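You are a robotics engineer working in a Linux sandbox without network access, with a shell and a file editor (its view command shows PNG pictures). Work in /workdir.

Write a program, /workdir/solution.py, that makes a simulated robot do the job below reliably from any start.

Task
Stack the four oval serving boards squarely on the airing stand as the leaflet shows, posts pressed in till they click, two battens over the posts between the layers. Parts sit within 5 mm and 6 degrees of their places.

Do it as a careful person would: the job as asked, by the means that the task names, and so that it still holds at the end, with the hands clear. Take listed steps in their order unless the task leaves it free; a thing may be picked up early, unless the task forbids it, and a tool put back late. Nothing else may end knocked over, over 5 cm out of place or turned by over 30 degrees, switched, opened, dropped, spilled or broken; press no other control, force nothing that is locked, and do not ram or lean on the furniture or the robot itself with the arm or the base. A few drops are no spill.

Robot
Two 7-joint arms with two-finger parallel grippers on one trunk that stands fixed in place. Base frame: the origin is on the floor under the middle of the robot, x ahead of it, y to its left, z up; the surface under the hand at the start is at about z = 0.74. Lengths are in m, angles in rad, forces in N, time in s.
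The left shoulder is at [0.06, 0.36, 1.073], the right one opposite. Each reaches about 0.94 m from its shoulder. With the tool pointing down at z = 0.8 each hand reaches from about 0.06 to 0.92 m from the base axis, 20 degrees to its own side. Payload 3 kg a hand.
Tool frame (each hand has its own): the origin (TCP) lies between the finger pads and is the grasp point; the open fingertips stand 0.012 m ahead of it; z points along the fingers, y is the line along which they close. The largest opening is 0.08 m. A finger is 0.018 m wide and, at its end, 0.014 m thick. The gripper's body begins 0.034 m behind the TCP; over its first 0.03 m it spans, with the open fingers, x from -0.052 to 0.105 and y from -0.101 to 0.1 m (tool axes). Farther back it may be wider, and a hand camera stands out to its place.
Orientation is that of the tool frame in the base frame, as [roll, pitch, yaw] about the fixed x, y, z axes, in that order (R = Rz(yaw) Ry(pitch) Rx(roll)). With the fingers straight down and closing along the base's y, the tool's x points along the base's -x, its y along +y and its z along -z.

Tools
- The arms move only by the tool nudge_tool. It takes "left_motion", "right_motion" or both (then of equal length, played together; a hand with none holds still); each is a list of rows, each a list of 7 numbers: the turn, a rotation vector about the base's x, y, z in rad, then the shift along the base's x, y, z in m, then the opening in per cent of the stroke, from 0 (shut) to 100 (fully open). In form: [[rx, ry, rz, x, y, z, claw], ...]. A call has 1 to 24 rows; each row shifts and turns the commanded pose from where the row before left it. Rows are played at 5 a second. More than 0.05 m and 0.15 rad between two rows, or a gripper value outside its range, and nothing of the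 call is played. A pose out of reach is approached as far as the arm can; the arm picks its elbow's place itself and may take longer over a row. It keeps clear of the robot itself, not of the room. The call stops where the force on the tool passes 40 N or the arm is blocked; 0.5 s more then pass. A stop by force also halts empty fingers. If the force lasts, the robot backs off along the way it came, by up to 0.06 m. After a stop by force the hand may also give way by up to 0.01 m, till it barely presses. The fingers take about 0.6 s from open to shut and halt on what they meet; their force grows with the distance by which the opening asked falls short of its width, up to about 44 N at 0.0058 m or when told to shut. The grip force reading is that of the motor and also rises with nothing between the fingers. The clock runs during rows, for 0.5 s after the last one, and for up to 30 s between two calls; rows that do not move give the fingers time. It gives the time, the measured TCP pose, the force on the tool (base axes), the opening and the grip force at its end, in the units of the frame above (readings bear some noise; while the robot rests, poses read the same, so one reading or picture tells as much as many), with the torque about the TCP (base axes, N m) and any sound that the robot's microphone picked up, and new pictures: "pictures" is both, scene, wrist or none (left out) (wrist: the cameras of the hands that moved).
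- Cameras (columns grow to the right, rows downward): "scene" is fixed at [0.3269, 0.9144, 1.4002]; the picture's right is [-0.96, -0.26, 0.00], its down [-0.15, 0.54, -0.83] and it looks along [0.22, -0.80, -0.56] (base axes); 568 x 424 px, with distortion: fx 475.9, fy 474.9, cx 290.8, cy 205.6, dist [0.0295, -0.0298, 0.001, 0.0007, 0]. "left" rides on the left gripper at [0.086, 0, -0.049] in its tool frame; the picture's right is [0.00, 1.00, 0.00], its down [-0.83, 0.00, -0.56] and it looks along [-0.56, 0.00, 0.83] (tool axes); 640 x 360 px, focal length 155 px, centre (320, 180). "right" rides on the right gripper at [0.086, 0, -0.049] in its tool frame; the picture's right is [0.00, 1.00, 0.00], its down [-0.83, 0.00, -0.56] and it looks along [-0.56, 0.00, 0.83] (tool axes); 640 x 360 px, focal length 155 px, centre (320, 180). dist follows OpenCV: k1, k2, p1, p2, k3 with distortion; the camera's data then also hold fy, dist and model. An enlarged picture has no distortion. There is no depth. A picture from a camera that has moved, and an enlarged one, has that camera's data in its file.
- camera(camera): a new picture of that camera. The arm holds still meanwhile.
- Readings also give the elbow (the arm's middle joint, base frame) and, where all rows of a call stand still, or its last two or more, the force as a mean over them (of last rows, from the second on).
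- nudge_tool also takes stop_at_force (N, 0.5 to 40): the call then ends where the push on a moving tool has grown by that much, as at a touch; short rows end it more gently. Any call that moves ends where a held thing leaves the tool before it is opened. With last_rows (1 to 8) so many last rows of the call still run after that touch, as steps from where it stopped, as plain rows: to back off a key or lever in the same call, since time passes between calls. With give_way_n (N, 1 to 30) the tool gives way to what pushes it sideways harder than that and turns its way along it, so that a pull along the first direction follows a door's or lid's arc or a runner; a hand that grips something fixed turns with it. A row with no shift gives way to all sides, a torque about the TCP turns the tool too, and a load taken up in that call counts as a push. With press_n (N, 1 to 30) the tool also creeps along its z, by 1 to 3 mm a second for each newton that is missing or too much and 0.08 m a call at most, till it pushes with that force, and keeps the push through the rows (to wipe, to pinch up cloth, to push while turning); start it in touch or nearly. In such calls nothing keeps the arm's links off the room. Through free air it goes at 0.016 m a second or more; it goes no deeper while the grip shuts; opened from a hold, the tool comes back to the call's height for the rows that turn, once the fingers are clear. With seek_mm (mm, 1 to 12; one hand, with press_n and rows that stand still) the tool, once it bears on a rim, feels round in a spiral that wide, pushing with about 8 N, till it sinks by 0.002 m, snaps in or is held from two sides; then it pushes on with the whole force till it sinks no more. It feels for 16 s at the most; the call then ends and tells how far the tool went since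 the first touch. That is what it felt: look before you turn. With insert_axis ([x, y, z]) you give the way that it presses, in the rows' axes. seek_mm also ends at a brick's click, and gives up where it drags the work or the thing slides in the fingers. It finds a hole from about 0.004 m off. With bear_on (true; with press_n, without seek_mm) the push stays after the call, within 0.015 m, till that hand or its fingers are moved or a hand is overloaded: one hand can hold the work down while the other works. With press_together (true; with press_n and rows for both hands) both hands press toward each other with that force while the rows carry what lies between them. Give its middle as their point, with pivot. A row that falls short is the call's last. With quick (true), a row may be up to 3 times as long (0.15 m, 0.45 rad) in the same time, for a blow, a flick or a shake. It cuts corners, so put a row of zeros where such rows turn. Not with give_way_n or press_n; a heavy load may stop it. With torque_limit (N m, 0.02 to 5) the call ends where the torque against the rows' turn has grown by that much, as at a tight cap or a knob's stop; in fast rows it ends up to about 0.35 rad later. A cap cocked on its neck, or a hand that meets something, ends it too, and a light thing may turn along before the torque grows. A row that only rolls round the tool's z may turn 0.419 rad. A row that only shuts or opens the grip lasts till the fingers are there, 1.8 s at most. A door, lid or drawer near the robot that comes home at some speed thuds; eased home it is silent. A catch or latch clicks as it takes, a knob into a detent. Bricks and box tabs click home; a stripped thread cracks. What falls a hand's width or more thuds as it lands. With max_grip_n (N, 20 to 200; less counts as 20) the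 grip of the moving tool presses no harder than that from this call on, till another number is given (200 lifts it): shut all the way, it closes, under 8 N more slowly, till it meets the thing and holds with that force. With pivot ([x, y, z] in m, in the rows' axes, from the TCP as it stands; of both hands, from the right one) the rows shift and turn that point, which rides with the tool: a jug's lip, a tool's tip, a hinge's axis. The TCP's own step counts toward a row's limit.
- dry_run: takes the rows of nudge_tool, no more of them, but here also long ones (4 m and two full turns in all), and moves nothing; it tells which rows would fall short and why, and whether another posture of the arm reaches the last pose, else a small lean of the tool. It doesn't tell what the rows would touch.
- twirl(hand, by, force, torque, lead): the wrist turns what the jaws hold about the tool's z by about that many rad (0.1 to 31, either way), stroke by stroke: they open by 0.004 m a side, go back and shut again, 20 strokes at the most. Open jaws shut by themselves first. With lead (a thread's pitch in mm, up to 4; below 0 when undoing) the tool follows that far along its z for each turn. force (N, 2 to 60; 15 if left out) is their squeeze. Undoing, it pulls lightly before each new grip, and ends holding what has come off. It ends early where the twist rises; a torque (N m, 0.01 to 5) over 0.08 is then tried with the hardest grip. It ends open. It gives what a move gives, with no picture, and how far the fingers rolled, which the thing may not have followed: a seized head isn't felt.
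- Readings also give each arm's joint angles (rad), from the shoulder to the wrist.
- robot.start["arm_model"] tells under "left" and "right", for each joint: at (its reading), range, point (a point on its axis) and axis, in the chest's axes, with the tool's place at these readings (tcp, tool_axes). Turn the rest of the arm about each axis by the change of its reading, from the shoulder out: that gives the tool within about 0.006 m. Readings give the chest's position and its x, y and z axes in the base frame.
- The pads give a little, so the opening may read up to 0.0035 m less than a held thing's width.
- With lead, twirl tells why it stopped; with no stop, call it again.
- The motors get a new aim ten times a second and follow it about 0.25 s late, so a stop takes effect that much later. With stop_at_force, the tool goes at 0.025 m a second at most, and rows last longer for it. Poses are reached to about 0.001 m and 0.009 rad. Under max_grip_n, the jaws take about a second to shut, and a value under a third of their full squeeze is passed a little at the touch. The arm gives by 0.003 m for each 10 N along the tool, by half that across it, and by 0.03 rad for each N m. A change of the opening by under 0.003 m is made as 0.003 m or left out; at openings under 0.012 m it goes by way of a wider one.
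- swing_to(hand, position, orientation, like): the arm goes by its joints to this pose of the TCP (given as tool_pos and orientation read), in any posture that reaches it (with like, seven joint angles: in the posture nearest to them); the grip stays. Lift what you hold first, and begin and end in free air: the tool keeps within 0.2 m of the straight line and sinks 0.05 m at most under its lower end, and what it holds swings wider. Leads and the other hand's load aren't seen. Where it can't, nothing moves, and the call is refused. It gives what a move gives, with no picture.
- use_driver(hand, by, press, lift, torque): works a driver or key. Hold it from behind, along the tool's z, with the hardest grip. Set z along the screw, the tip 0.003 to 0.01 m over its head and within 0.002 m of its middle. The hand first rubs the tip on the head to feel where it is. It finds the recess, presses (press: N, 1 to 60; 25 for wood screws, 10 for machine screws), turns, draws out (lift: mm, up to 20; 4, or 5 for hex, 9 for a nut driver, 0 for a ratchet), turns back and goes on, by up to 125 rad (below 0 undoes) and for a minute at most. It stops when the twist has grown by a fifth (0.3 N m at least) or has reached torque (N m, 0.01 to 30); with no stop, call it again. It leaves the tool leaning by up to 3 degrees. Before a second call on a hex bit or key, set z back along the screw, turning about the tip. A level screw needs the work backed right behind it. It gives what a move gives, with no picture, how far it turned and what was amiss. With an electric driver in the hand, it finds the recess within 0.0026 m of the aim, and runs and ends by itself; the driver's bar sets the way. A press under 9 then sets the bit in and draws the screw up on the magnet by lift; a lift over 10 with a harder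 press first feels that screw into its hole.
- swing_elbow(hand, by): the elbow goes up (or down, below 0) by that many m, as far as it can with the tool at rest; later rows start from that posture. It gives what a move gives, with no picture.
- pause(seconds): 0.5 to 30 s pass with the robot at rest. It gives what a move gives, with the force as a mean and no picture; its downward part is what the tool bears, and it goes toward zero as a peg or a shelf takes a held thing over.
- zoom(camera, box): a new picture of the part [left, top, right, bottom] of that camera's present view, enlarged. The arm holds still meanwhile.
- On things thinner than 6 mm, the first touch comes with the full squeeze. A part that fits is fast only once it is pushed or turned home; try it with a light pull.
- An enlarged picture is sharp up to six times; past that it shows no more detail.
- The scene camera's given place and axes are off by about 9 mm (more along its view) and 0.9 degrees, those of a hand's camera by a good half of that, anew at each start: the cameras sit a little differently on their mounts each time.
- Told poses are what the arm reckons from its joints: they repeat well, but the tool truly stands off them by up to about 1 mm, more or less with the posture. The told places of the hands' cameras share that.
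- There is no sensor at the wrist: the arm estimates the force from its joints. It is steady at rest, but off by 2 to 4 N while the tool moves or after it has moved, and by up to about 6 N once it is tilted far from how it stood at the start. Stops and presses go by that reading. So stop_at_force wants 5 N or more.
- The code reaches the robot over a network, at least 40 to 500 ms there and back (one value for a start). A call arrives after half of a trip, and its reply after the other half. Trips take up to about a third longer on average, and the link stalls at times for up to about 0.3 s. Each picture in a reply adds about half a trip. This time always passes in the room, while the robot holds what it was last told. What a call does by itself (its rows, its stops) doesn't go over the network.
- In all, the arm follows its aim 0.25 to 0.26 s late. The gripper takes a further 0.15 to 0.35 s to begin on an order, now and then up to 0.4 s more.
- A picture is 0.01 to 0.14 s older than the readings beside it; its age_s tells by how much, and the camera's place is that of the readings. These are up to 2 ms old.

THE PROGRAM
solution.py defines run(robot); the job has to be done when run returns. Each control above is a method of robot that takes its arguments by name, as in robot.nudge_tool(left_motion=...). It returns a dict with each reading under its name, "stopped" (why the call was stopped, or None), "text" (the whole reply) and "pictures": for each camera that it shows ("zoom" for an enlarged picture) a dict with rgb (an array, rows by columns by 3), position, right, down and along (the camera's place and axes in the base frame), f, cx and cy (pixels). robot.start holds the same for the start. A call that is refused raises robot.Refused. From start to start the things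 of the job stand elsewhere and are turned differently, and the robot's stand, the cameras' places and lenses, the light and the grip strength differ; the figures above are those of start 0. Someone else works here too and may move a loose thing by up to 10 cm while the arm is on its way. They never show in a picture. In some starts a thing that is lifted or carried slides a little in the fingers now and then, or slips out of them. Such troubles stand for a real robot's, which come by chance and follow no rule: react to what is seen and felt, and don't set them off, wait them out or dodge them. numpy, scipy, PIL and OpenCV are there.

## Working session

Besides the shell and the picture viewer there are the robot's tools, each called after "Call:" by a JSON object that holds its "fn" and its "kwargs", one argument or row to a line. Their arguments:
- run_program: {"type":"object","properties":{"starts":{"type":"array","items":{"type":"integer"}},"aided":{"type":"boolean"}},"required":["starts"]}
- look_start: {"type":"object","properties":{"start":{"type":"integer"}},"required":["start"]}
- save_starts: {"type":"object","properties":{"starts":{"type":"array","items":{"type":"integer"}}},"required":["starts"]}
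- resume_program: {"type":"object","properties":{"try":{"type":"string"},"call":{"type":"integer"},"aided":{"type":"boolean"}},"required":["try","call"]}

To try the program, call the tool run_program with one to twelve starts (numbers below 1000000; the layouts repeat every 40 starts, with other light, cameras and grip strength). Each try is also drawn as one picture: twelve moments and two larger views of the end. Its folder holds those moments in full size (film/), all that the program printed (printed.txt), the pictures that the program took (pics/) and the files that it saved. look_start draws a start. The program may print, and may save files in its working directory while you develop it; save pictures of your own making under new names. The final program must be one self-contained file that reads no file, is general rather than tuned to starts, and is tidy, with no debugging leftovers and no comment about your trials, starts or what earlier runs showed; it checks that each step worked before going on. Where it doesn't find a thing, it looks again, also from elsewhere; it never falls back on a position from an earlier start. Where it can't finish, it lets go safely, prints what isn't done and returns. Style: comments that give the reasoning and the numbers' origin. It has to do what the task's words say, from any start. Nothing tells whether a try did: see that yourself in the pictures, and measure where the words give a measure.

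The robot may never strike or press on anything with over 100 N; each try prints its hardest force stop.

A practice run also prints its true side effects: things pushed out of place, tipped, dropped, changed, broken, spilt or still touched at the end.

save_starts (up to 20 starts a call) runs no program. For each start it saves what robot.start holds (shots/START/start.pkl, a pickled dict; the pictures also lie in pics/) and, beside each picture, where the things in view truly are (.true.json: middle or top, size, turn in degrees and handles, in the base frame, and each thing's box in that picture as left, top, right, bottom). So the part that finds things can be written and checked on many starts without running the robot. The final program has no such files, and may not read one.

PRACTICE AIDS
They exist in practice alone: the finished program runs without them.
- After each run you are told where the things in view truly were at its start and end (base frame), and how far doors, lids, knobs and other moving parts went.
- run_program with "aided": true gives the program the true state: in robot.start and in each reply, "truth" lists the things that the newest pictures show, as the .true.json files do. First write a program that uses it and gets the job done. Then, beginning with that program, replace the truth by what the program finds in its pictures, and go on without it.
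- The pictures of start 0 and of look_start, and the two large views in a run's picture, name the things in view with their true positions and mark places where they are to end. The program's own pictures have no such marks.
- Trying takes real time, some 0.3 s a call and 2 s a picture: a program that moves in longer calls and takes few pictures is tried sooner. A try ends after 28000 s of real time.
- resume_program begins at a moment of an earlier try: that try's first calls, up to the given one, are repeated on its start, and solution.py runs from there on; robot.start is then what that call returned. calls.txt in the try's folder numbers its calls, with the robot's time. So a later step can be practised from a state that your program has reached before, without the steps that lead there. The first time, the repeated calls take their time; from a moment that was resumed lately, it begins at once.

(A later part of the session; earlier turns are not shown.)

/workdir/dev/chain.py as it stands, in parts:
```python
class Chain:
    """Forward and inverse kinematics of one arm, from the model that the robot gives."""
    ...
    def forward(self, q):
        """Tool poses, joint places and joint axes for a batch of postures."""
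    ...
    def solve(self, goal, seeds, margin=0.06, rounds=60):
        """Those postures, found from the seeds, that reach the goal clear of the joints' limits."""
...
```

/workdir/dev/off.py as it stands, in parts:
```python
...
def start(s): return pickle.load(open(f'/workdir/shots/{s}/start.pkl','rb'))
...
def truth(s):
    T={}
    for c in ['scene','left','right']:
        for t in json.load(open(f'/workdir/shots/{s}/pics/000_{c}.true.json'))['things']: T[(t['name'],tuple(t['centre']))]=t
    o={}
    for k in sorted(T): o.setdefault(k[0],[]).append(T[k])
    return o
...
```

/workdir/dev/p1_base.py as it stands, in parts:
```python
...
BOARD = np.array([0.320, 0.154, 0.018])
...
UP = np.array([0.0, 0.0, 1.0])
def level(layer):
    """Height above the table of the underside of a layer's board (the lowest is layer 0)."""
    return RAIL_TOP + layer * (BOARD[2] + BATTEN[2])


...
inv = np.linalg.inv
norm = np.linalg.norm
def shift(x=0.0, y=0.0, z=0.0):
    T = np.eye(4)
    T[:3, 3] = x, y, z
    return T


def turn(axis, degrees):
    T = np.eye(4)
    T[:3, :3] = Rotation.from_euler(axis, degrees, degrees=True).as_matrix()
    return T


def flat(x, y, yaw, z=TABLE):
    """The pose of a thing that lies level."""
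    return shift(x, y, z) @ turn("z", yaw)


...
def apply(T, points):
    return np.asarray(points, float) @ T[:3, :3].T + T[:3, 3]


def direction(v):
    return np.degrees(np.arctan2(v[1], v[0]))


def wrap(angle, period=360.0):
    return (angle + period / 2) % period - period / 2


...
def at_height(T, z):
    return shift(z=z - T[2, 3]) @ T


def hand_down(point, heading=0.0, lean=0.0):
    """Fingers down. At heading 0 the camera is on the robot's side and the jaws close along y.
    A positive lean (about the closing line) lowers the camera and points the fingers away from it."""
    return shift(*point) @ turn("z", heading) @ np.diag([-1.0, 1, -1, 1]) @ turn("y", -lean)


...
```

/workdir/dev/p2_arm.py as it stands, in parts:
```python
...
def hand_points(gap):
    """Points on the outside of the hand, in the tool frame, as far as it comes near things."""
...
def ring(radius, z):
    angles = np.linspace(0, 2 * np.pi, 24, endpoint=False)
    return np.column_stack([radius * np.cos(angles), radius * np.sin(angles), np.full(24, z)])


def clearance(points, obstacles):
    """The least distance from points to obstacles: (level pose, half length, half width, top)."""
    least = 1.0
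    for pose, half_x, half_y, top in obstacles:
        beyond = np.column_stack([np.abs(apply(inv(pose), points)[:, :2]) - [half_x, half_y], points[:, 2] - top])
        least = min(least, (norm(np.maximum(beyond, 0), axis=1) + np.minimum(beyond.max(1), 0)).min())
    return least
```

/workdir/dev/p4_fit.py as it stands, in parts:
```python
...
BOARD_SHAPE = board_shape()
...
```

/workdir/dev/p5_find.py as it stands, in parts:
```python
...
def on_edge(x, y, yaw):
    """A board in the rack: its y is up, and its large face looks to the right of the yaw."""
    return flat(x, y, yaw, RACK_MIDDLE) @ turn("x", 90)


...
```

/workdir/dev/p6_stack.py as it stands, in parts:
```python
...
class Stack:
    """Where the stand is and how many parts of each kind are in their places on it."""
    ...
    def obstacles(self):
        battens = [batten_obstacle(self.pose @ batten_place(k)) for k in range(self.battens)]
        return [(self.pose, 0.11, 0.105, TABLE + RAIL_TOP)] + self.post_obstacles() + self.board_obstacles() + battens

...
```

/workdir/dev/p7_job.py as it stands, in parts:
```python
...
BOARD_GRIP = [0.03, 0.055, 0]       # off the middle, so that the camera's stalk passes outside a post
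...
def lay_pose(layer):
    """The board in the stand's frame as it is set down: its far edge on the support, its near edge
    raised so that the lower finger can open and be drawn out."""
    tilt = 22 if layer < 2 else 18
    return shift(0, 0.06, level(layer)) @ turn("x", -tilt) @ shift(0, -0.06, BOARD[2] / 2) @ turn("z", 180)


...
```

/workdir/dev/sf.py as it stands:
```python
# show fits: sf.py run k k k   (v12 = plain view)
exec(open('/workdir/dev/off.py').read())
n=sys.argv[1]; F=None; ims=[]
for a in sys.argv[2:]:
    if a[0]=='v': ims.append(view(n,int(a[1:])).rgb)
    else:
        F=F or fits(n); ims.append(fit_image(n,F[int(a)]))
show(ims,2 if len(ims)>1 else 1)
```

View /workdir/runs/014_start0/film.png

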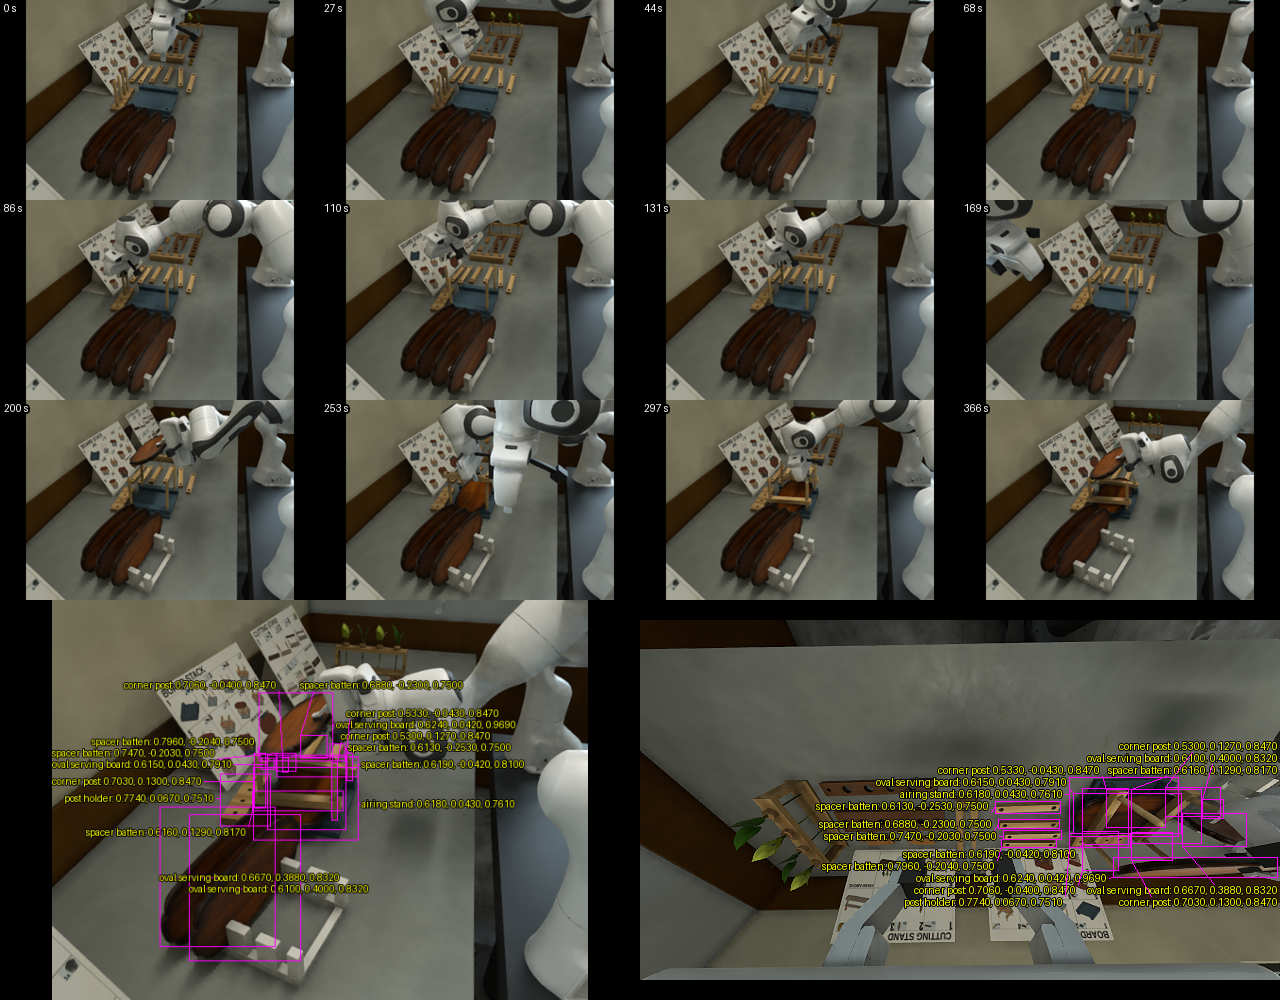

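```bash
cd /workdir && sed -n '57p;200,215p;238,244p;250,265p' runs/014_start0/log.txt | cut -c1-330; python3 dev/sf.py 14 33 34 43 44 53 54
```

```text
53.2 l 13 put_post 30 p [0.5298, 0.1264, 0.9074] F [-2.1, 0.8, 2.0] op 0.0136 q [0.9, 0.1, -0.4, 2.5, 0.2, 0.3, -0.2] ['heard: snap', "stopped in row 13 (left hand): the force on the tool changed by as much as was asked; the commanded pose now lies on the row's line, as far along as the tool got"]
240.4 r 1 move<close_on<take_batten p [0.4689, -0.2246, 0.793] F [-0.2, 0.7, -0.6] op 0.0401 q [1.9, 1.3, -1.2, 2.4, 1.2, 1.0, -1.9] 
243.4 r 12 feel<close_on<take_batten 7 p [0.4692, -0.2239, 0.759] F [-0.8, 0.9, -0.3] op 0.0401 q [1.8, 1.3, -1.2, 2.4, 1.3, 0.9, -1.9] 
244.8 r 2 grip<close_on<take_batten p [0.4692, -0.224, 0.7589] F [-0.8, 0.8, -0.3] op 0.0253 q [1.8, 1.3, -1.2, 2.4, 1.3, 0.9, -1.9] 
246.2 r 4 move<take_batten p [0.4687, -0.2241, 0.7887] F [-0.4, -0.1, -3.3] op 0.0253 q [1.9, 1.3, -1.2, 2.4, 1.2, 1.0, -1.9] 
250.3 r 18 move<travel<put_batten p [0.5922, 0.0894, 1.0044] F [-3.0, -1.2, -2.0] op 0.0253 q [1.2, 1.2, -1.4, 1.0, 1.3, 2.0, 0.3] 
   LOOK 43 right put_batten zoom 1.0
   FIT 43 [43] put_batten share 0.60 d [-0.2 -0.   0.8] [-0.  -1.4  0. ] at [0.6356 0.0897 0.996 ] 0.3
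   LOOK 44 right refit<put_batten zoom 1.3
   FIT 44 [44] fit<refit<put_batten share 0.55 d [1.5 2.6 0. ] [0.  0.  0.8] at [0.618  0.0437 0.74  ] -88.8
252.5 r 5 move<put_batten p [0.572, 0.1297, 0.9505] F [-1.7, -0.5, -2.5] op 0.0253 q [1.3, 1.3, -1.3, 1.0, 1.3, 1.9, 0.3] 
253.3 r 1 move<trim<put_batten p [0.5736, 0.128, 0.9493] F [-1.9, 0.7, -2.3] op 0.0253 q [1.3, 1.3, -1.3, 1.0, 1.3, 1.9, 0.3] 
254.1 r 1 move<trim<put_batten p [0.5726, 0.1278, 0.949] F [-1.8, 0.9, -2.7] op 0.0253 q [1.3, 1.3, -1.3, 1.0, 1.3, 1.9, 0.3] 
257.4 r 14 feel<put_batten 7 p [0.5727, 0.1276, 0.9222] F [-1.9, 1.5, -1.6] op 0.0253 q [1.3, 1.3, -1.3, 1.0, 1.3, 1.9, 0.3] 
261.2 r 16 feel<put_batten 15 p [0.5725, 0.1275, 0.8472] F [-1.3, 1.4, -1.7] op 0.0253 q [1.3, 1.4, -1.3, 1.0, 1.4, 1.8, 0.3] 
262.4 r 2 grip<let_go<put_batten p [0.5725, 0.1275, 0.8474] F [-1.2, 1.3, -1.0] op 0.0405 q [1.3, 1.4, -1.3, 1.0, 1.4, 1.8, 0.3] 
264.0 r 5 move<put_batten p [0.5728, 0.1273, 0.99] F [-1.2, -0.8, -1.8] op 0.0405 q [1.2, 1.2, -1.4, 0.9, 1.3, 2.0, 0.3] 
288.4 l 5 move<put_batten p [0.5703, -0.0413, 0.95] F [0.1, 0.1, -0.6] op 0.0253 q [1.1, 0.7, -0.7, 1.5, 0.6, 1.4, 0.3] 
289.2 l 1 move<trim<put_batten p [0.5704, -0.0433, 0.9496] F [0.0, 0.7, -1.0] op 0.0253 q [1.1, 0.7, -0.7, 1.5, 0.6, 1.4, 0.3] 
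289.9 l 1 move<trim<put_batten p [0.5714, -0.0429, 0.9491] F [-0.5, 0.0, -0.8] op 0.0253 q [1.1, 0.7, -0.7, 1.5, 0.6, 1.4, 0.3] 
293.3 l 14 feel<put_batten 7 p [0.5712, -0.0432, 0.9221] F [-0.6, -1.2, -0.1] op 0.0253 q [1.1, 0.8, -0.7, 1.5, 0.6, 1.4, 0.3] 
297.1 l 16 feel<put_batten 15 p [0.5714, -0.0429, 0.8468] F [0.3, -0.1, -0.5] op 0.0253 q [1.1, 0.9, -0.6, 1.5, 0.7, 1.3, 0.3] 
298.5 l 2 grip<let_go<put_batten p [0.5715, -0.0429, 0.8468] F [0.2, 0.0, 0.2] op 0.0405 q [1.1, 0.9, -0.6, 1.5, 0.7, 1.3, 0.3] 
300.1 l 5 move<put_batten p [0.5714, -0.0423, 0.9897] F [-0.4, -1.2, -1.5] op 0.0405 q [1.1, 0.7, -0.7, 1.4, 0.6, 1.5, 0.3] 
305.8 l 1 move<close_on<take_board p [0.5447, 0.38, 0.9215] F [0.5, -1.7, 0.4] op 0.0374 q [1.4, 0.3, -1.4, 2.4, 0.5, 0.7, 1.0] 
308.8 l 12 feel<close_on<take_board 7 p [0.5447, 0.3798, 0.8868] F [0.6, -2.1, 0.7] op 0.0374 q [1.2, 0.4, -1.2, 2.4, 0.6, 0.7, 0.9] 
310.2 l 2 grip<close_on<take_board p [0.5446, 0.3797, 0.887] F [-0.1, -2.1, 1.1] op 0.018 q [1.2, 0.4, -1.2, 2.4, 0.6, 0.7, 0.9] 
311.8 l 5 move<take_board p [0.5443, 0.3799, 0.9629] F [-0.4, -1.0, -5.4] op 0.018 q [1.6, 0.3, -1.7, 2.4, 0.4, 0.8, 1.0] 
317.2 l 24 move<travel<put_board p [0.5463, 0.279, 1.1] F [-0.2, -1.0, -4.8] op 0.018 q [2.3, 0.3, -2.2, 2.2, 0.3, 1.2, -0.3] 
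321.0 l 16 move<travel<put_board p [0.5483, 0.1995, 1.0996] F [-0.5, 0.3, -4.3] op 0.018 q [2.4, 0.2, -2.2, 2.1, 0.2, 1.2, -1.4] 
324.4 l 14 move<put_board p [0.5723, 0.0738, 1.0494] F [0.1, -1.2, -3.1] op 0.018 q [2.1, 0.9, -1.4, 2.5, 0.4, -0.3, -0.9] 
325.2 l 1 move<put_board p [0.5728, 0.0729, 1.0496] F [0.5, -2.2, -3.1] op 0.018 q [2.0, 0.9, -1.4, 2.5, 0.4, -0.3, -0.9] 
328.6 r 13 move<travel<see_held_board p [0.5785, -0.1234, 1.2633] F [-2.5, 1.4, -0.8] op 0.0405 q [1.8, 0.7, -2.0, 1.8, 1.2, 1.6, -1.5] 
   LOOK 51 right see_held_board<put_board zoom 2.0
   FIT 54 [51] see_held_board<put_board share 0.80 d [ 0.9 -1.6  1.4] [ 0.  -0.3  0.8] at [0.6256 0.0444 1.0285] 91.4
332.1 r 13 move<travel<park p [0.379, -0.4784, 1.1207] F [-1.3, 0.0, -1.8] op 0.0405 q [1.6, 1.1, -2.3, 2.5, 0.7, 1.6, -1.1] 
333.7 l 2 move<put_board p [0.5714, 0.0728, 1.02] F [0.0, -1.3, -2.7] op 0.018 q [1.9, 0.8, -1.2, 2.5, 0.6, -0.4, -1.1] 
336.2 l 24 feel<put_board 7 p [0.5714, 0.0733, 0.9834] F [-0.1, 0.1, -2.7] op 0.018 q [1.8, 0.7, -1.0, 2.4, 0.8, -0.6, -1.3] ['left hand out of reach, approached as far as the arm can: row 8 (row 8: the arm would meet the other arm; short by 0.003 m and 0.0 rad)']
336.9 l 24 feel<put_board 7 p [0.5714, 0.0731, 0.9835] F [0.0, 0.1, -2.7] op 0.018 q [1.8, 0.7, -1.0, 2.4, 0.8, -0.6, -1.3] ['left hand out of reach, approached as far as the arm can: row 1 (row 1: the arm would meet the other arm; short by 0.005 m and 0.0 rad)']
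TROUBLE a board does not go down between the posts put_board
```

View /tmp/a.png

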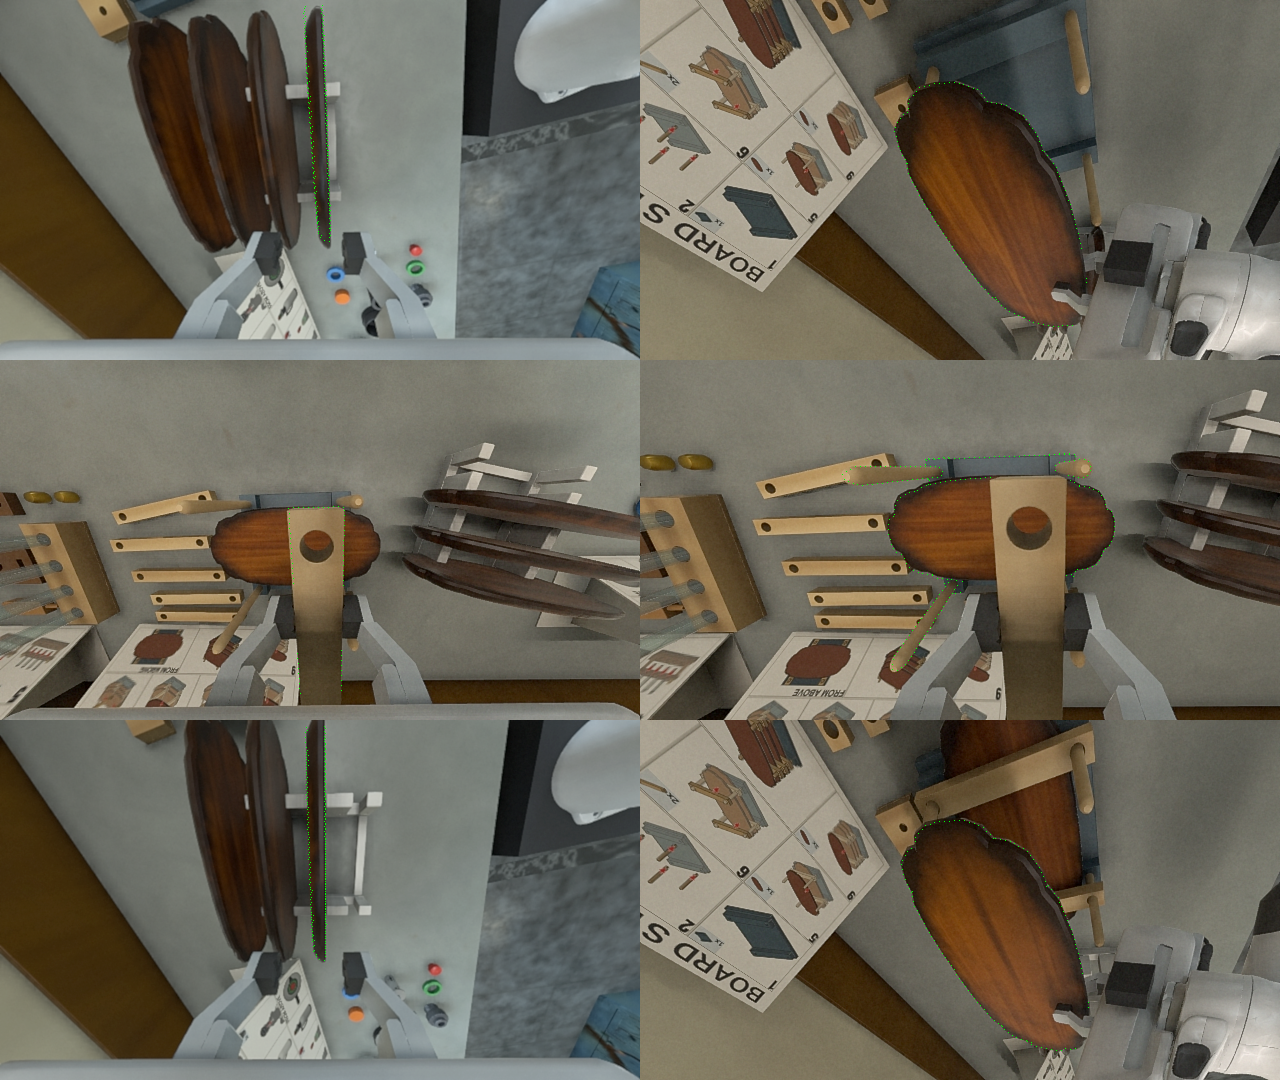

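```bash
cd /workdir && sed -n '161,180p' runs/014_start0/log.txt | cut -c1-170; cat > /tmp/t.py <<'E'
exec(open('/workdir/dev/off.py').read())
S=start(0); m=S['arm_model']['left']; print(np.round(m['range'],2).tolist(), m['at'])
chest=shift(*S['chest position']); chest[:3,:3]=np.array(S['chest axes']).T
C=Chain(m,chest)
def near(goal,like):
    q=np.array(like,float)
    for _ in range(6):
        r=C.solve(goal,[q+(np.array(like)-q)*.7])
        if not len(r): return None
        q=r[0]
    return q
B=on_edge(.496,.423,-101); G=hand_down(apply(B,BOARD_GRIP),79); held=inv(G)@B
q0=near(hand_down([.5,.36,1.15],79),[0,0,0,2.2,0,1,1]); print(q0)
for sx,sy,yaw,like in [(.617,.043,-89,[.5,.3,-.2,2.3,-2.3,.8,1.4]),(.58,.15,-115,[.5,.3,-.2,2.3,-2.3,.8,1.4]),(.58,.15,-115,[0,0,0,2.2,2.3,1.2,1.4]),(.58,.1,-65,[.5,.3,-.2,2.3,-2.3,.8,1.4]),(.63,.27,-100,[.5,.3,-.2,2.3,-2.3,.8,1.4]),(.63,.27,-100,[0,0,0,2.2,2.3,1.2,1.4]),(.6,.03,-193,[0,0,0,2.2,1.7,1.2,1.8]),(.62,.15,-162,[0,0,0,2.2,1.7,1.2,1.8])]:
    goal=flat(sx,sy,yaw)@lay_pose(0)@inv(held)
    q1=near(at_height(goal,1.15),like); q2=near(goal,like)
    print(yaw,'hi',q1,'lo',q2)
    if q1 is None: continue
    T,P,A=C.forward(np.linspace(q0,q1,11))
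    tq=[3.4*np.cross(t[:3,:3]@held[:3,3],-UP)@t[:3,1] for t in T]
    pts=np.vstack([p for p,_ in BOARD_SHAPE])
    print('   torque',np.round(tq,2),'low',min(apply(t@held,pts)[:,2].min() for t in T).round(3),'elbow',P[-1,3].round(2))
E
python3 /tmp/t.py
```

```text
173.8 l 3 move<take_board p [0.4865, 0.3821, 0.9622] F [-0.4, 0.2, -1.1] op 0.0371 q [0.4, -0.2, -0.5, 2.6, -0.2, 0.7, 1.4] 
174.7 l 1 move<close_on<take_board p [0.4865, 0.3825, 0.922] F [-0.8, 0.0, 0.3] op 0.0371 q [0.5, -0.1, -0.5, 2.6, -0.1, 0.6, 1.4] 
177.7 l 12 feel<close_on<take_board 7 p [0.4876, 0.3823, 0.8882] F [0.0, -1.8, 0.4] op 0.0371 q [0.5, -0.0, -0.5, 2.6, 0.0, 0.5, 1.3] 
179.3 l 2 grip<close_on<take_board p [0.4871, 0.3824, 0.8871] F [-1.6, -1.5, 1.9] op 0.018 q [0.5, -0.0, -0.5, 2.6, 0.0, 0.5, 1.3] 
180.8 l 5 move<take_board p [0.4868, 0.3824, 0.9625] F [-0.2, -1.4, -5.4] op 0.018 q [0.5, -0.2, -0.6, 2.6, -0.2, 0.7, 1.4] 
186.2 l 24 move<travel<put_board p [0.521, 0.2796, 1.1002] F [-1.1, -0.5, -4.6] op 0.018 q [0.8, -0.3, -0.6, 2.3, -0.2, 1.2, 0.1] 
190.0 l 16 move<travel<put_board p [0.5483, 0.1986, 1.1001] F [-0.4, -0.6, -4.1] op 0.018 q [1.1, -0.2, -0.7, 2.1, -0.1, 1.1, -1.2] 
193.4 l 14 move<put_board p [0.5711, 0.0726, 1.0497] F [-0.6, -0.8, -3.3] op 0.018 q [0.9, -0.0, -0.3, 2.4, -2.0, 0.6, 0.8] 
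196.7 r 13 move<travel<see_held_board p [0.5771, -0.123, 1.2628] F [-1.0, -0.5, -1.5] op 0.0801 q [1.8, 0.8, -2.0, 1.8, 1.2, 1.7, -1.5] 
   LOOK 38 right see_held_board<put_board zoom 2.0
   FIT 34 [38] see_held_board<put_board share 0.88 d [-9.1 -1.1  1.3] [-0.1 -0.1  0.5] at [0.6237 0.0344 1.0285] 91.0
200.2 r 13 move<travel<park p [0.3794, -0.4792, 1.1199] F [-0.6, 1.3, -1.5] op 0.0801 q [1.6, 1.2, -2.3, 2.5, 0.8, 1.7, -1.1] 
201.1 l 2 move<put_board p [0.5687, 0.0821, 1.0193] F [0.7, -1.0, -3.7] op 0.018 q [0.8, 0.0, -0.3, 2.4, -2.1, 0.6, 0.9] 
206.5 l 24 feel<put_board 7 p [0.5688, 0.0819, 0.9017] F [0.7, -1.2, -2.7] op 0.018 q [0.9, 0.3, -0.3, 2.3, -2.3, 0.8, 1.2] 
210.4 l 15 feel<put_board 7 p [0.5696, 0.0824, 0.8322] F [-0.2, -1.1, -0.7] op 0.018 q [0.9, 0.5, -0.3, 2.3, -2.3, 0.8, 1.4] ["stopped in row 15 (left hand): the force on
211.5 l 1 feel<put_board 7 p [0.5696, 0.0828, 0.8324] F [-1.1, -1.3, -1.0] op 0.018 q [0.9, 0.5, -0.3, 2.3, -2.3, 0.8, 1.4] ["stopped in row 1 (left hand): the force on t
213.5 l 6 put_board p [0.5693, 0.0824, 0.8316] F [0.1, -2.0, -0.5] op 0.0801 q [0.9, 0.5, -0.3, 2.3, -2.3, 0.8, 1.4] 
217.1 l 15 feel<put_board 10 p [0.5089, 0.0824, 0.8316] F [-0.7, -0.5, 0.4] op 0.0799 q [1.0, 0.4, -0.2, 2.4, -2.3, 0.9, 1.4] 
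219.2 l 8 move<put_board p [0.4791, 0.0828, 1.0796] F [0.5, -0.9, 0.6] op 0.0799 q [1.0, -0.3, -0.2, 2.6, -1.9, 0.8, 0.6] 
221.8 l 10 move<put_board p [0.4782, 0.082, 1.0796] F [0.3, 0.0, -0.6] op 0.0799 q [1.3, -0.2, -0.7, 2.2, -0.1, 1.1, -0.9] 
[[-2.86, 2.86], [-1.73, 1.73], [-2.86, 2.86], [0.1, 3.04], [-2.86, 2.86], [-0.58, 3.12], [-3.65, 2.08]] [0.27873, -0.18274, 0.09058, 2.241, 0.01868, 1.0828, 0.35692]
[-0.0193 -0.3747  0.0174  2.2597  0.0067  1.2563  1.3733]
-89 hi [ 0.6453 -0.1729 -0.0753  2.3056 -1.7613  0.5571  0.4546] lo [ 0.6908  0.486  -0.0457  2.2696 -2.3225  0.8857  1.2859]
   torque [0.1  0.13 0.16 0.17 0.18 0.18 0.17 0.14 0.11 0.08 0.04] low 1.01 elbow [0.08 0.35 1.4 ]
-115 hi [ 1.1027 -0.4516 -0.8332  2.3442 -2.8023  0.0622  0.8859] lo None
   torque [0.1  0.15 0.18 0.2  0.21 0.2  0.18 0.15 0.11 0.08 0.04] low 1.018 elbow [0.07 0.47 1.38]
-115 hi [ 0.4339 -0.333  -0.0498  2.3654  2.6593  0.0868  2.0169] lo None
   torque [ 0.1   0.05  0.   -0.05 -0.09 -0.12 -0.13 -0.11 -0.08 -0.02  0.04] low 1.005 elbow [0.04 0.37 1.4 ]
-65 hi [ 0.7224 -0.2392  0.0245  2.3762 -1.4181  1.0468  0.4499] lo [ 0.7559  0.4605 -0.0006  2.3303 -1.7922  1.0814  1.201 ]
   torque [0.1  0.12 0.14 0.15 0.16 0.16 0.15 0.13 0.1  0.07 0.04] low 0.998 elbow [0.06 0.36 1.4 ]
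-100 hi [ 0.8482 -0.3785 -0.7927  2.3045 -2.8023  0.0741  0.9558] lo None
   torque [0.1  0.15 0.18 0.2  0.21 0.2  0.18 0.15 0.11 0.08 0.04] low 1.018 elbow [0.06 0.45 1.39]
-100 hi [ 0.1013 -0.2811  0.0478  2.3106  2.7583  0.0812  1.9547] lo None
   torque [ 0.1   0.05 -0.   -0.05 -0.1  -0.13 -0.13 -0.12 -0.08 -0.02  0.04] low 1.006 elbow [0.05 0.36 1.4 ]
-193 hi None lo None
-162 hi None lo None
```

```bash
cd /workdir && cat > /tmp/t.py <<'E'
exec(open('/workdir/dev/off.py').read())
S=start(0); m=S['arm_model']['left']
chest=shift(*S['chest position']); chest[:3,:3]=np.array(S['chest axes']).T
C=Chain(m,chest); rng=np.random.default_rng(0)
B=on_edge(.496,.423,-101); G=hand_down(apply(B,BOARD_GRIP),79); held=inv(G)@B
rows=[]
for s in range(40):
    t=truth(s)['airing stand'][0]; st=flat(*t['centre'][:2],t['yaw'])
    st=st@turn('z',180*(abs(wrap(direction(st[:,1])+30))>90))
    goal=st@lay_pose(0)@inv(held); w=goal[:3,3]-.21*goal[:3,2]
    rel=wrap(direction(st[:,1])-direction(w[:2]-[.06,.36]))
    rows.append((rel,s,st,goal,w))
rows.sort(key=lambda r:r[0])
print([(s,int(r)) for r,s,*_ in rows])
for rel,s,st,goal,w in [rows[i] for i in (0,1,2,3,5,8,14,20,39)]:
    print(s,int(rel),'stand',st[:2,3],direction(st[:,1]).round(),'wrist',w)
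    for name,T in (('lo',goal),('hi',at_height(goal,1.05))):
        seeds=rng.uniform([-1,-1,-1.2,1.5,-2.8,0,-3.5],[2,1,1.2,2.8,2.8,2,2],(300,7))
        Q=C.solve(T,seeds); _,P,_=C.forward(Q); el=P[:,3]
        margin=np.minimum(Q-C.low,C.high-Q).min(1)
        for sg in (-1,1):
            ok=(Q[:,4]*sg>0)&(Q[:,5]>.05)&(el[:,2]>1.2)&(margin>.2)
            if ok.any():
                k=np.nonzero(ok)[0]; k=k[el[k,2].argmax()]; print('    ',name,Q[k].round(1),el[k].round(2))
E
python3 /tmp/t.py
```

```text
[(1, -93), (28, -74), (24, 1), (2, 2), (10, 2), (12, 3), (33, 3), (4, 3), (25, 8), (34, 11), (20, 11), (39, 12), (19, 22), (32, 23), (36, 23), (11, 24), (14, 24), (9, 27), (26, 27), (35, 30), (27, 30), (7, 33), (31, 34), (29, 34), (6, 35), (8, 36), (37, 36), (23, 37), (30, 39), (13, 40), (22, 41), (17, 41), (38, 41), (0, 43), (16, 43), (21, 43), (3, 46), (5, 47), (18, 66), (15, 73)]
1 -93 stand [0.618 0.028] -103.0 wrist [0.7008 0.2531 0.9121]
     hi [ 2.4 -0.8 -2.   1.8  0.6  1.  -3.4] [0.3  0.46 1.27]
28 -74 stand [0.631 0.148] -72.0 wrist [0.586  0.3836 0.9121]
     hi [-1.3  0.9  1.5  2.3  0.5  0.4 -3.3] [0.21 0.58 1.26]
24 1 stand [0.592 0.147] -18.0 wrist [0.375  0.2491 0.9121]
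     hi [ 1.6 -0.6 -1.3  2.5 -2.7  0.5  0.6] [0.14 0.53 1.34]
     hi [-1.  -0.9  1.4  2.6  2.6  0.6 -3.4] [-0.01  0.12  1.28]
2 2 stand [0.589 0.163] -16.0 wrist [0.3685 0.2574 0.9121]
     hi [ 1.5 -0.6 -1.3  2.6 -2.7  0.5  0.6] [0.12 0.53 1.34]
     hi [-1.  -0.9  1.4  2.6  2.6  0.6 -3.4] [-0.01  0.12  1.29]
12 3 stand [0.593 0.101] -21.0 wrist [0.3816 0.2143 0.9121]
     hi [ 1.7 -0.6 -1.4  2.5 -2.6  0.5  0.6] [0.16 0.51 1.34]
     hi [-1.  -0.9  1.5  2.5  2.6  0.6 -3.3] [-0.01  0.11  1.27]
25 8 stand [0.572 0.124] -17.0 wrist [0.3532 0.2223 0.9121]
     hi [ 1.4 -0.4 -1.   2.6 -2.7  0.5  0.8] [0.11 0.46 1.38]
     hi [-0.9 -0.9  1.4  2.6  2.6  0.5 -3.4] [-0.03  0.12  1.27]
36 23 stand [0.577 0.071] -12.0 wrist [0.3505 0.1498 0.9121]
     hi [ 0.5 -0.1 -0.   2.5 -2.5  0.4  1.1] [0.09 0.34 1.4 ]
     hi [-0.9 -1.1  1.5  2.4  2.6  0.3 -3.1] [-0.04  0.09  1.23]
27 30 stand [0.636 0.153] 2.0 wrist [0.3971 0.1747 0.9121]
     lo [ 0.4  0.4  0.1  2.4 -2.6  0.9  1.4] [0.25 0.28 1.33]
     hi [ 0.4 -0.1 -0.1  2.4 -2.3  0.5  0.9] [0.11 0.34 1.4 ]
     hi [-1.1 -1.   1.6  2.3  2.6  0.2 -3.1] [0.02 0.08 1.23]
15 73 stand [0.585 0.097] 25.0 wrist [0.3567 0.0236 0.9121]
     lo [ 0.7  0.5  0.   2.3 -1.8  1.1  1.2] [0.22 0.21 1.32]
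     hi [ 0.7 -0.1  0.   2.4 -1.6  1.   0.7] [0.11 0.32 1.39]
     hi [ 2.3  1.2 -1.6  2.6  0.1  0.2 -0.3] [-0.07  0.09  1.2 ]
```

```bash
cd /workdir && cat > /tmp/t2.py <<'E'
exec(open('/tmp/t.py').read().split("print([(s")[0])
for mirror in (0,1):
  hd=inv(hand_down(apply(B,[.03*(1-2*mirror),.055,0]),79-180*mirror))@B
  print('MIRROR',mirror)
  for rel,s,st,goal,w in [rows[i] for i in (0,1,2,5,8,14)]:
    print(s,int(rel))
    goal=st@lay_pose(0)@inv(hd)
    for name,T in (('lo',goal),):
        seeds=rng.uniform([-2,-1.5,-2,1.,-2.8,-.5,-3.5],[2.5,1.5,2,2.8,2.8,2.5,2],(500,7))
        Q=C.solve(T,seeds,margin=.03,rounds=100); _,P,_=C.forward(Q); el=P[:,3]
        ok=(Q[:,1]>0)&(Q[:,5]>0); Q=Q[ok]; el=el[ok]
        o=np.argsort(el[:,1]); last=None
        for k in o:
            if el[k,2]>1.0 and (last is None or norm(el[k]-last)>.07):
                last=el[k]; print('    ',name,Q[k].round(1),el[k].round(2))
E
python3 /tmp/t2.py
```

```text
MIRROR 0
1 -93
     lo [-0.6  1.2  1.   1.7  0.4  0.8 -3.6] [0.36 0.47 1.14]
     lo [-0.7  1.5  1.2  1.7 -0.1  0.8 -3.3] [0.35 0.51 1.07]
28 -74
     lo [ 1.3  1.7 -1.3  2.2  2.8  2.1 -3.6] [0.23 0.09 1.02]
     lo [-1.1  1.3  1.2  2.2  0.4  0.2 -3.6] [0.28 0.6  1.12]
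     lo [-1.2  1.5  1.2  2.2 -0.4  0.2 -3. ] [0.25 0.62 1.05]
24 1
12 3
25 8
36 23
     lo [ 1.6  0.7 -1.   2.4 -2.7  0.7  2. ] [0.11 0.11 1.27]
     lo [ 1.4  0.6 -0.8  2.4 -2.7  0.7  1.8] [0.15 0.15 1.31]
     lo [ 1.   0.4 -0.4  2.4 -2.7  0.8  1.6] [0.19 0.21 1.33]
     lo [ 0.4  0.4  0.1  2.5 -2.7  0.9  1.4] [0.23 0.27 1.33]
     lo [-0.1  0.5  0.6  2.5 -2.8  1.   1.2] [0.27 0.34 1.32]
     lo [-0.5  0.7  0.9  2.5 -2.8  1.1  1. ] [0.3  0.41 1.29]
MIRROR 1
1 -93
     lo [ 1.3  1.7 -1.4  2.   2.6  2.3 -0.6] [0.22 0.08 1.02]
     lo [ 1.2  1.4 -1.3  1.9  2.3  2.2 -0.8] [0.24 0.09 1.09]
     lo [ 1.1  1.2 -1.1  1.9  2.   2.  -0.9] [0.26 0.12 1.16]
     lo [ 0.9  1.  -0.9  1.9  1.8  1.8 -1. ] [0.28 0.16 1.21]
     lo [ 0.7  0.8 -0.5  1.9  1.6  1.5 -1. ] [0.3  0.22 1.24]
     lo [ 0.3  0.7 -0.1  1.9  1.4  1.3 -1. ] [0.32 0.29 1.26]
     lo [-0.1  0.7  0.4  1.9  1.2  1.1 -0.9] [0.33 0.36 1.25]
     lo [-0.4  0.9  0.7  1.9  0.9  0.9 -0.8] [0.34 0.43 1.23]
     lo [-0.6  1.1  1.   2.   0.6  0.7 -0.6] [0.34 0.49 1.19]
     lo [-0.8  1.3  1.1  2.   0.1  0.6 -0.4] [0.33 0.53 1.12]
     lo [-0.9  1.5  1.2  2.  -0.3  0.7 -0.1] [0.32 0.56 1.05]
28 -74
     lo [ 1.4  1.6 -1.3  2.4  2.8  2.1 -0.5] [0.18 0.06 1.03]
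     lo [ 1.4  1.4 -1.2  2.4  2.6  2.  -0.6] [0.2  0.07 1.1 ]
     lo [ 1.3  1.2 -1.2  2.3  2.4  1.9 -0.8] [0.22 0.09 1.17]
     lo [ 1.1  0.9 -1.   2.3  2.2  1.6 -1. ] [0.25 0.16 1.24]
     lo [ 0.8  0.7 -0.8  2.3  2.   1.4 -1.1] [0.27 0.22 1.28]
     lo [ 0.4  0.5 -0.4  2.3  1.9  1.2 -1.1] [0.28 0.29 1.31]
     lo [-0.1  0.5  0.1  2.2  1.8  1.  -1.2] [0.29 0.36 1.31]
     lo [-0.5  0.6  0.6  2.2  1.6  0.8 -1.2] [0.29 0.43 1.29]
     lo [-0.8  0.8  0.9  2.2  1.5  0.6 -1.2] [0.29 0.5  1.26]
     lo [-1.   1.   1.1  2.3  1.2  0.3 -1.1] [0.28 0.56 1.2 ]
     lo [-1.1  1.3  1.2  2.3  0.8  0.1 -0.8] [0.27 0.6  1.15]
     lo [-1.2  1.4  1.1  2.4 -0.1  0.1 -0.1] [0.25 0.63 1.08]
     lo [-1.3  1.6  1.1  2.3 -1.   0.2  0.5] [0.22 0.64 1.01]
24 1
12 3
25 8
     lo [ 1.7  0.7 -1.   2.5 -2.8  0.7 -1. ] [0.09 0.11 1.28]
     lo [ 1.5  0.6 -0.8  2.5 -2.8  0.8 -1.2] [0.14 0.15 1.31]
     lo [ 1.1  0.4 -0.5  2.5 -2.8  0.9 -1.5] [0.18 0.2  1.33]
36 23
     lo [ 2.   1.3 -1.1  2.2 -2.8  0.3 -0.5] [-0.    0.05  1.14]
     lo [ 1.9  1.  -1.1  2.3 -2.7  0.4 -0.9] [0.04 0.06 1.2 ]
     lo [ 1.7  0.7 -0.9  2.3 -2.6  0.6 -1.3] [0.1  0.11 1.28]
     lo [ 1.4  0.6 -0.7  2.3 -2.5  0.7 -1.5] [0.15 0.15 1.31]
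     lo [ 1.   0.4 -0.3  2.4 -2.6  0.8 -1.7] [0.2  0.2  1.32]
     lo [ 0.3  0.4  0.3  2.4 -2.6  1.  -1.9] [0.25 0.27 1.32]
     lo [-0.1  0.6  0.7  2.4 -2.6  1.1 -2.1] [0.28 0.33 1.31]
     lo [-0.4  0.7  1.   2.4 -2.7  1.2 -2.2] [0.32 0.39 1.27]
     lo [-0.6  1.   1.1  2.5 -2.8  1.3 -2.4] [0.34 0.45 1.22]
```

```bash
cd /workdir && cat > /tmp/t2.py <<'E'
exec(open('/tmp/t.py').read().split("print([(s")[0])
B=on_edge(0,0,-90)
def heldof(off,dep,lean): return inv(hand_down(apply(B,[-off,dep,0]),-90,lean))@B
def lp(layer,tilt): return shift(0, 0.06, level(layer)) @ turn("x", -tilt) @ shift(0, -0.06, BOARD[2] / 2) @ turn("z", 180)
# rim clearance
rim=np.vstack([p for p,_ in BOARD_SHAPE])
for lean,dep in ((0,.055),(-10,.058),(-15,.059),(-20,.06),(-25,.062)):
  for off in (0,.008,.015,.022,.03):
    h=heldof(off,dep,lean); P=apply(inv(h),hand_points(.018)); P=P[(np.abs(P[:,2])<.02)&(P[:,1]>dep+.013)&(apply(h,P)[:,2]<-.03)]
    rimc=(P[:,1]-np.interp(np.abs(P[:,0]),[0,.035,.07,.1,.122],[.077,.0764,.074,.0688,.06])).min()
    out=[]
    for layer,tilt in ((0,22),(1,22),(2,18),(3,18),(3,22)):
        k=Stack(flat(0,0,0)); k.posts=4; k.boards=layer; k.battens=2*layer
        T=lp(layer,tilt); G=flat(0,0,0)@T@inv(h)
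        c=min(clearance(apply(shift(z=z)@G,hand_points(.018)),k.obstacles()[1:]) for z in np.arange(0,.2,.005))
        c2=min(clearance(apply(shift(y=-y)@G,hand_points(.08)),k.obstacles()[1:]) for y in np.arange(0,.09,.005))
        out.append(f'{c*1000:3.0f}/{c2*1000:3.0f}')
    print(lean,off,'rim %.0f'%(rimc*1000),*out)
E
python3 /tmp/t2.py
```

```text
0 0 rim 12  -4/ -4  -4/ -4  -1/ -1  14/  9  25/ 17
0 0.008 rim 12  -1/ -1  -1/ -1   2/  2  17/  9  27/ 17
0 0.015 rim 12   1/  1   1/  1   6/  6  22/  9  28/ 17
0 0.022 rim 12   5/  5   5/  5  10/  9  21/  9  21/ 17
0 0.03 rim 12   9/  9   9/  9  13/  9  13/  9  13/ 13
-10 0 rim 10   6/  6   6/  6  15/ 10  21/ 10  27/ 17
-10 0.008 rim 10   6/  6   6/  6  15/ 10  22/ 10  27/ 17
-10 0.015 rim 10   9/  9   9/  9  16/ 10  22/ 10  27/ 17
-10 0.022 rim 10  13/ 13  13/ 13  19/ 10  22/ 10  27/ 17
-10 0.03 rim 9  16/ 16  16/ 16  19/ 10  19/ 10  20/ 17
-15 0 rim 8  13/ 13  13/ 13  16/ 10  18/ 10  24/ 18
-15 0.008 rim 8  13/ 13  13/ 13  20/ 10  20/ 10  25/ 18
-15 0.015 rim 7  13/ 13  13/ 13  20/ 10  20/ 10  25/ 18
-15 0.022 rim 7  15/ 15  15/ 15  20/ 10  20/ 10  25/ 18
-15 0.03 rim 7  20/ 20  20/ 18  20/ 10  20/ 10  24/ 18
-20 0 rim 6   6/  6   6/  6  13/ 10  15/ 10  21/ 18
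-20 0.008 rim 5  10/ 10  10/ 10  18/ 10  18/ 10  22/ 18
-20 0.015 rim 5  16/ 16  16/ 16  18/ 10  18/ 10  22/ 18
-20 0.022 rim 5  20/ 20  20/ 18  18/ 10  18/ 10  22/ 18
-20 0.03 rim 5  22/ 22  22/ 18  18/ 10  18/ 10  22/ 18
-25 0 rim 4   2/  2   2/  2  12/ 10  13/ 10  20/ 18
-25 0.008 rim 4   3/  3   3/  3  13/ 10  16/ 10  21/ 18
-25 0.015 rim 4  10/ 10  10/ 10  16/ 10  16/ 10  21/ 18
-25 0.022 rim 3  17/ 17  17/ 17  16/ 10  16/ 10  21/ 18
-25 0.03 rim 3  25/ 25  21/ 18  16/ 10  16/ 10  21/ 18
```

```bash
cd /workdir && cat > /tmp/t3.py <<'E'
exec(open('/tmp/t2.py').read().split("# rim")[0])
def near(goal,like):
    q=np.array(like,float)
    for _ in range(5):
        r=C.solve(goal,[q+(np.array(like)-q)*.7],rounds=100)
        if not len(r): return None
        q=r[0]
    return q
rim=np.vstack([p for p,_ in BOARD_SHAPE])
for rel0,s,st,_,_ in rows[:4]+rows[8:40:6]+rows[-2:]:
    h=heldof(.026,.06,-20)
    goal=st@lp(0,22)@inv(h); w=goal[:3,3]-.21*goal[:3,2]
    rel=wrap(direction(goal[:,2])-direction(w[:2]-[.06,.36]))
    like=[.5,.3,0,2.3,-2,.9,-1.8] if rel>0 else [.3,.4,0,2.2,1.8,1,-1.]
    bs=truth(s)['oval serving board']; bs=sorted(bs,key=lambda b:b['centre'][0])
    obs=[(flat(*b['centre'][:2],b['yaw']),.16,.009,.909) for b in bs[1:]]+[(flat(*b['centre'][:2],b['yaw']),.085,.04,.815) for b in bs]
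    back=shift(*-.09*st[:3,1])@goal
    wrist=np.vstack([ring(.065,z) for z in np.linspace(-.15,-.3,8)])
    print(s,'rel',int(rel0),int(rel),'clear',[int(1000*clearance(apply(T,np.vstack([hand_points(.08),wrist])),obs)) for T in (goal,back)],[None if q is None else q.round(1).tolist() for q in (near(T,like) for T in (goal,at_height(goal,1.15),at_height(back,1.08)))])
    b=on_edge(*bs[0]['centre'][:2],wrap(bs[0]['yaw']+90,180)-90); G=at_height(b@inv(h),1.15); q0=near(G,[0,0,0,2.2,0,1,-1.8]); q1=near(at_height(goal,1.15),like)
    if q1 is not None:
        T,P,A=C.forward(np.linspace(q0,q1,9))
        print('      torque',np.round([3.4*np.cross(t[:3,:3]@h[:3,3],-UP)@t[:3,1] for t in T],2),'low',min(apply(t@h,rim)[:,2].min() for t in T).round(3),'from',q0.round(1))
E
python3 /tmp/t3.py
```

```text
1 rel -93 -114 clear [-8, -8] [[0.2, 0.9, -0.1, 1.6, 1.1, 1.6, -0.8], [0.2, 0.4, -0.1, 1.5, 1.1, 1.8, -0.4], [0.1, 0.5, -0.1, 1.5, 1.0, 1.9, -0.6]]
      torque [0.09 0.11 0.13 0.13 0.12 0.11 0.09 0.06 0.03] low 0.979 from [ 0.  -0.1  0.1  2.  -0.3  1.4 -1.1]
28 rel -74 -95 clear [-7, -8] [[0.1, 0.6, -0.1, 2.0, 1.4, 1.3, -0.9], [0.1, 0.0, -0.2, 2.1, 1.2, 1.5, -0.4], [0.0, 0.1, -0.2, 2.2, 1.1, 1.5, -0.6]]
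      torque [0.09 0.13 0.16 0.18 0.19 0.18 0.15 0.1  0.03] low 0.945 from [-0.2 -0.1 -0.2  2.  -0.3  1.  -2.1]
24 rel 1 -22 clear [76, 95] [[0.3, 0.4, 0.0, 2.5, 2.8, 1.0, -1.3], [0.4, -0.3, 0.1, 2.4, 2.2, 0.3, -0.6], [0.4, -0.5, 0.1, 2.8, 2.5, 0.4, -0.8]]
      torque [0.09 0.15 0.19 0.21 0.2  0.17 0.13 0.08 0.03] low 0.99 from [-0.2 -0.5  0.   2.4 -0.3  1.4 -1.2]
2 rel 2 -21 clear [197, 244] [[0.3, 0.3, 0.0, 2.5, 2.8, 1.0, -1.3], [0.4, -0.4, 0.1, 2.5, 2.3, 0.3, -0.6], [0.4, -0.6, 0.1, 2.8, 2.5, 0.3, -0.8]]
      torque [0.09 0.15 0.2  0.21 0.2  0.17 0.13 0.08 0.03] low 0.997 from [-0.   0.2 -0.1  1.6 -0.3  1.4 -1.3]
25 rel 8 -16 clear [123, 157] [None, [0.4, -0.4, 0.2, 2.4, 2.4, 0.2, -0.7], [0.4, -0.6, 0.2, 2.8, 2.7, 0.3, -0.9]]
      torque [0.09 0.15 0.2  0.21 0.2  0.17 0.13 0.08 0.03] low 0.994 from [-0.1 -0.3  0.   2.2 -0.3  1.4 -1.2]
36 rel 23 0 clear [141, 177] [None, [0.0, -0.3, 0.6, 2.3, 2.8, 0.1, -1.0], [-0.2, -0.6, 0.9, 2.6, 2.8, 0.3, -0.6]]
      torque [0.09 0.16 0.2  0.22 0.2  0.16 0.12 0.07 0.03] low 0.998 from [-0.1 -0.3  0.1  2.2 -0.3  1.4 -1.1]
27 rel 30 6 clear [155, 197] [None, [0.5, -0.2, -0.1, 2.2, -2.7, 0.1, -1.8], [0.5, -0.3, -0.1, 2.6, -2.7, 0.3, -1.8]]
      torque [ 0.09  0.03 -0.02 -0.05 -0.07 -0.07 -0.05 -0.02  0.03] low 1.013 from [-0.1 -0.  -0.1  2.  -0.3  1.  -2. ]
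37 rel 36 12 clear [194, 257] [None, [0.5, -0.3, -0.1, 2.3, -2.5, 0.2, -2.0], [0.5, -0.4, -0.0, 2.7, -2.5, 0.4, -2.0]]
      torque [ 0.09  0.04 -0.01 -0.05 -0.08 -0.08 -0.06 -0.02  0.03] low 1.013 from [-0.1  0.  -0.1  1.9 -0.4  1.2 -1.6]
38 rel 41 17 clear [215, 277] [None, [0.6, -0.2, 0.0, 2.3, -2.4, 0.2, -2.1], [0.6, -0.3, 0.1, 2.6, -2.4, 0.4, -2.0]]
      torque [ 0.09  0.04 -0.01 -0.04 -0.07 -0.07 -0.05 -0.02  0.03] low 1.013 from [ 0.   0.1 -0.   1.8 -0.4  1.2 -1.7]
18 rel 66 43 clear [199, 255] [[0.6, 0.6, 0.1, 2.1, -2.3, 0.9, -1.8], [0.5, -0.1, 0.0, 2.2, -1.8, 0.6, -2.5], [0.6, -0.1, 0.1, 2.4, -1.8, 0.8, -2.3]]
      torque [ 0.09  0.06  0.03  0.   -0.01 -0.02 -0.01  0.01  0.03] low 1.003 from [-0.1 -0.1 -0.1  2.  -0.4  1.2 -1.6]
18 rel 66 43 clear [199, 255] [[0.6, 0.6, 0.1, 2.1, -2.3, 0.9, -1.8], [0.5, -0.1, 0.0, 2.2, -1.8, 0.6, -2.5], [0.6, -0.1, 0.1, 2.4, -1.8, 0.8, -2.3]]
      torque [ 0.09  0.06  0.03  0.   -0.01 -0.02 -0.01  0.01  0.03] low 1.003 from [-0.1 -0.1 -0.1  2.  -0.4  1.2 -1.6]
15 rel 73 50 clear [187, 243] [[0.6, 0.5, 0.1, 2.3, -2.2, 1.0, -1.8], [0.6, -0.2, 0.1, 2.3, -1.7, 0.7, -2.5], [0.7, -0.2, 0.2, 2.5, -1.7, 0.8, -2.3]]
      torque [ 0.09  0.06  0.03  0.01 -0.01 -0.01 -0.01  0.01  0.03] low 1.002 from [-0.1 -0.3 -0.   2.3 -0.4  1.2 -1.6]
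```

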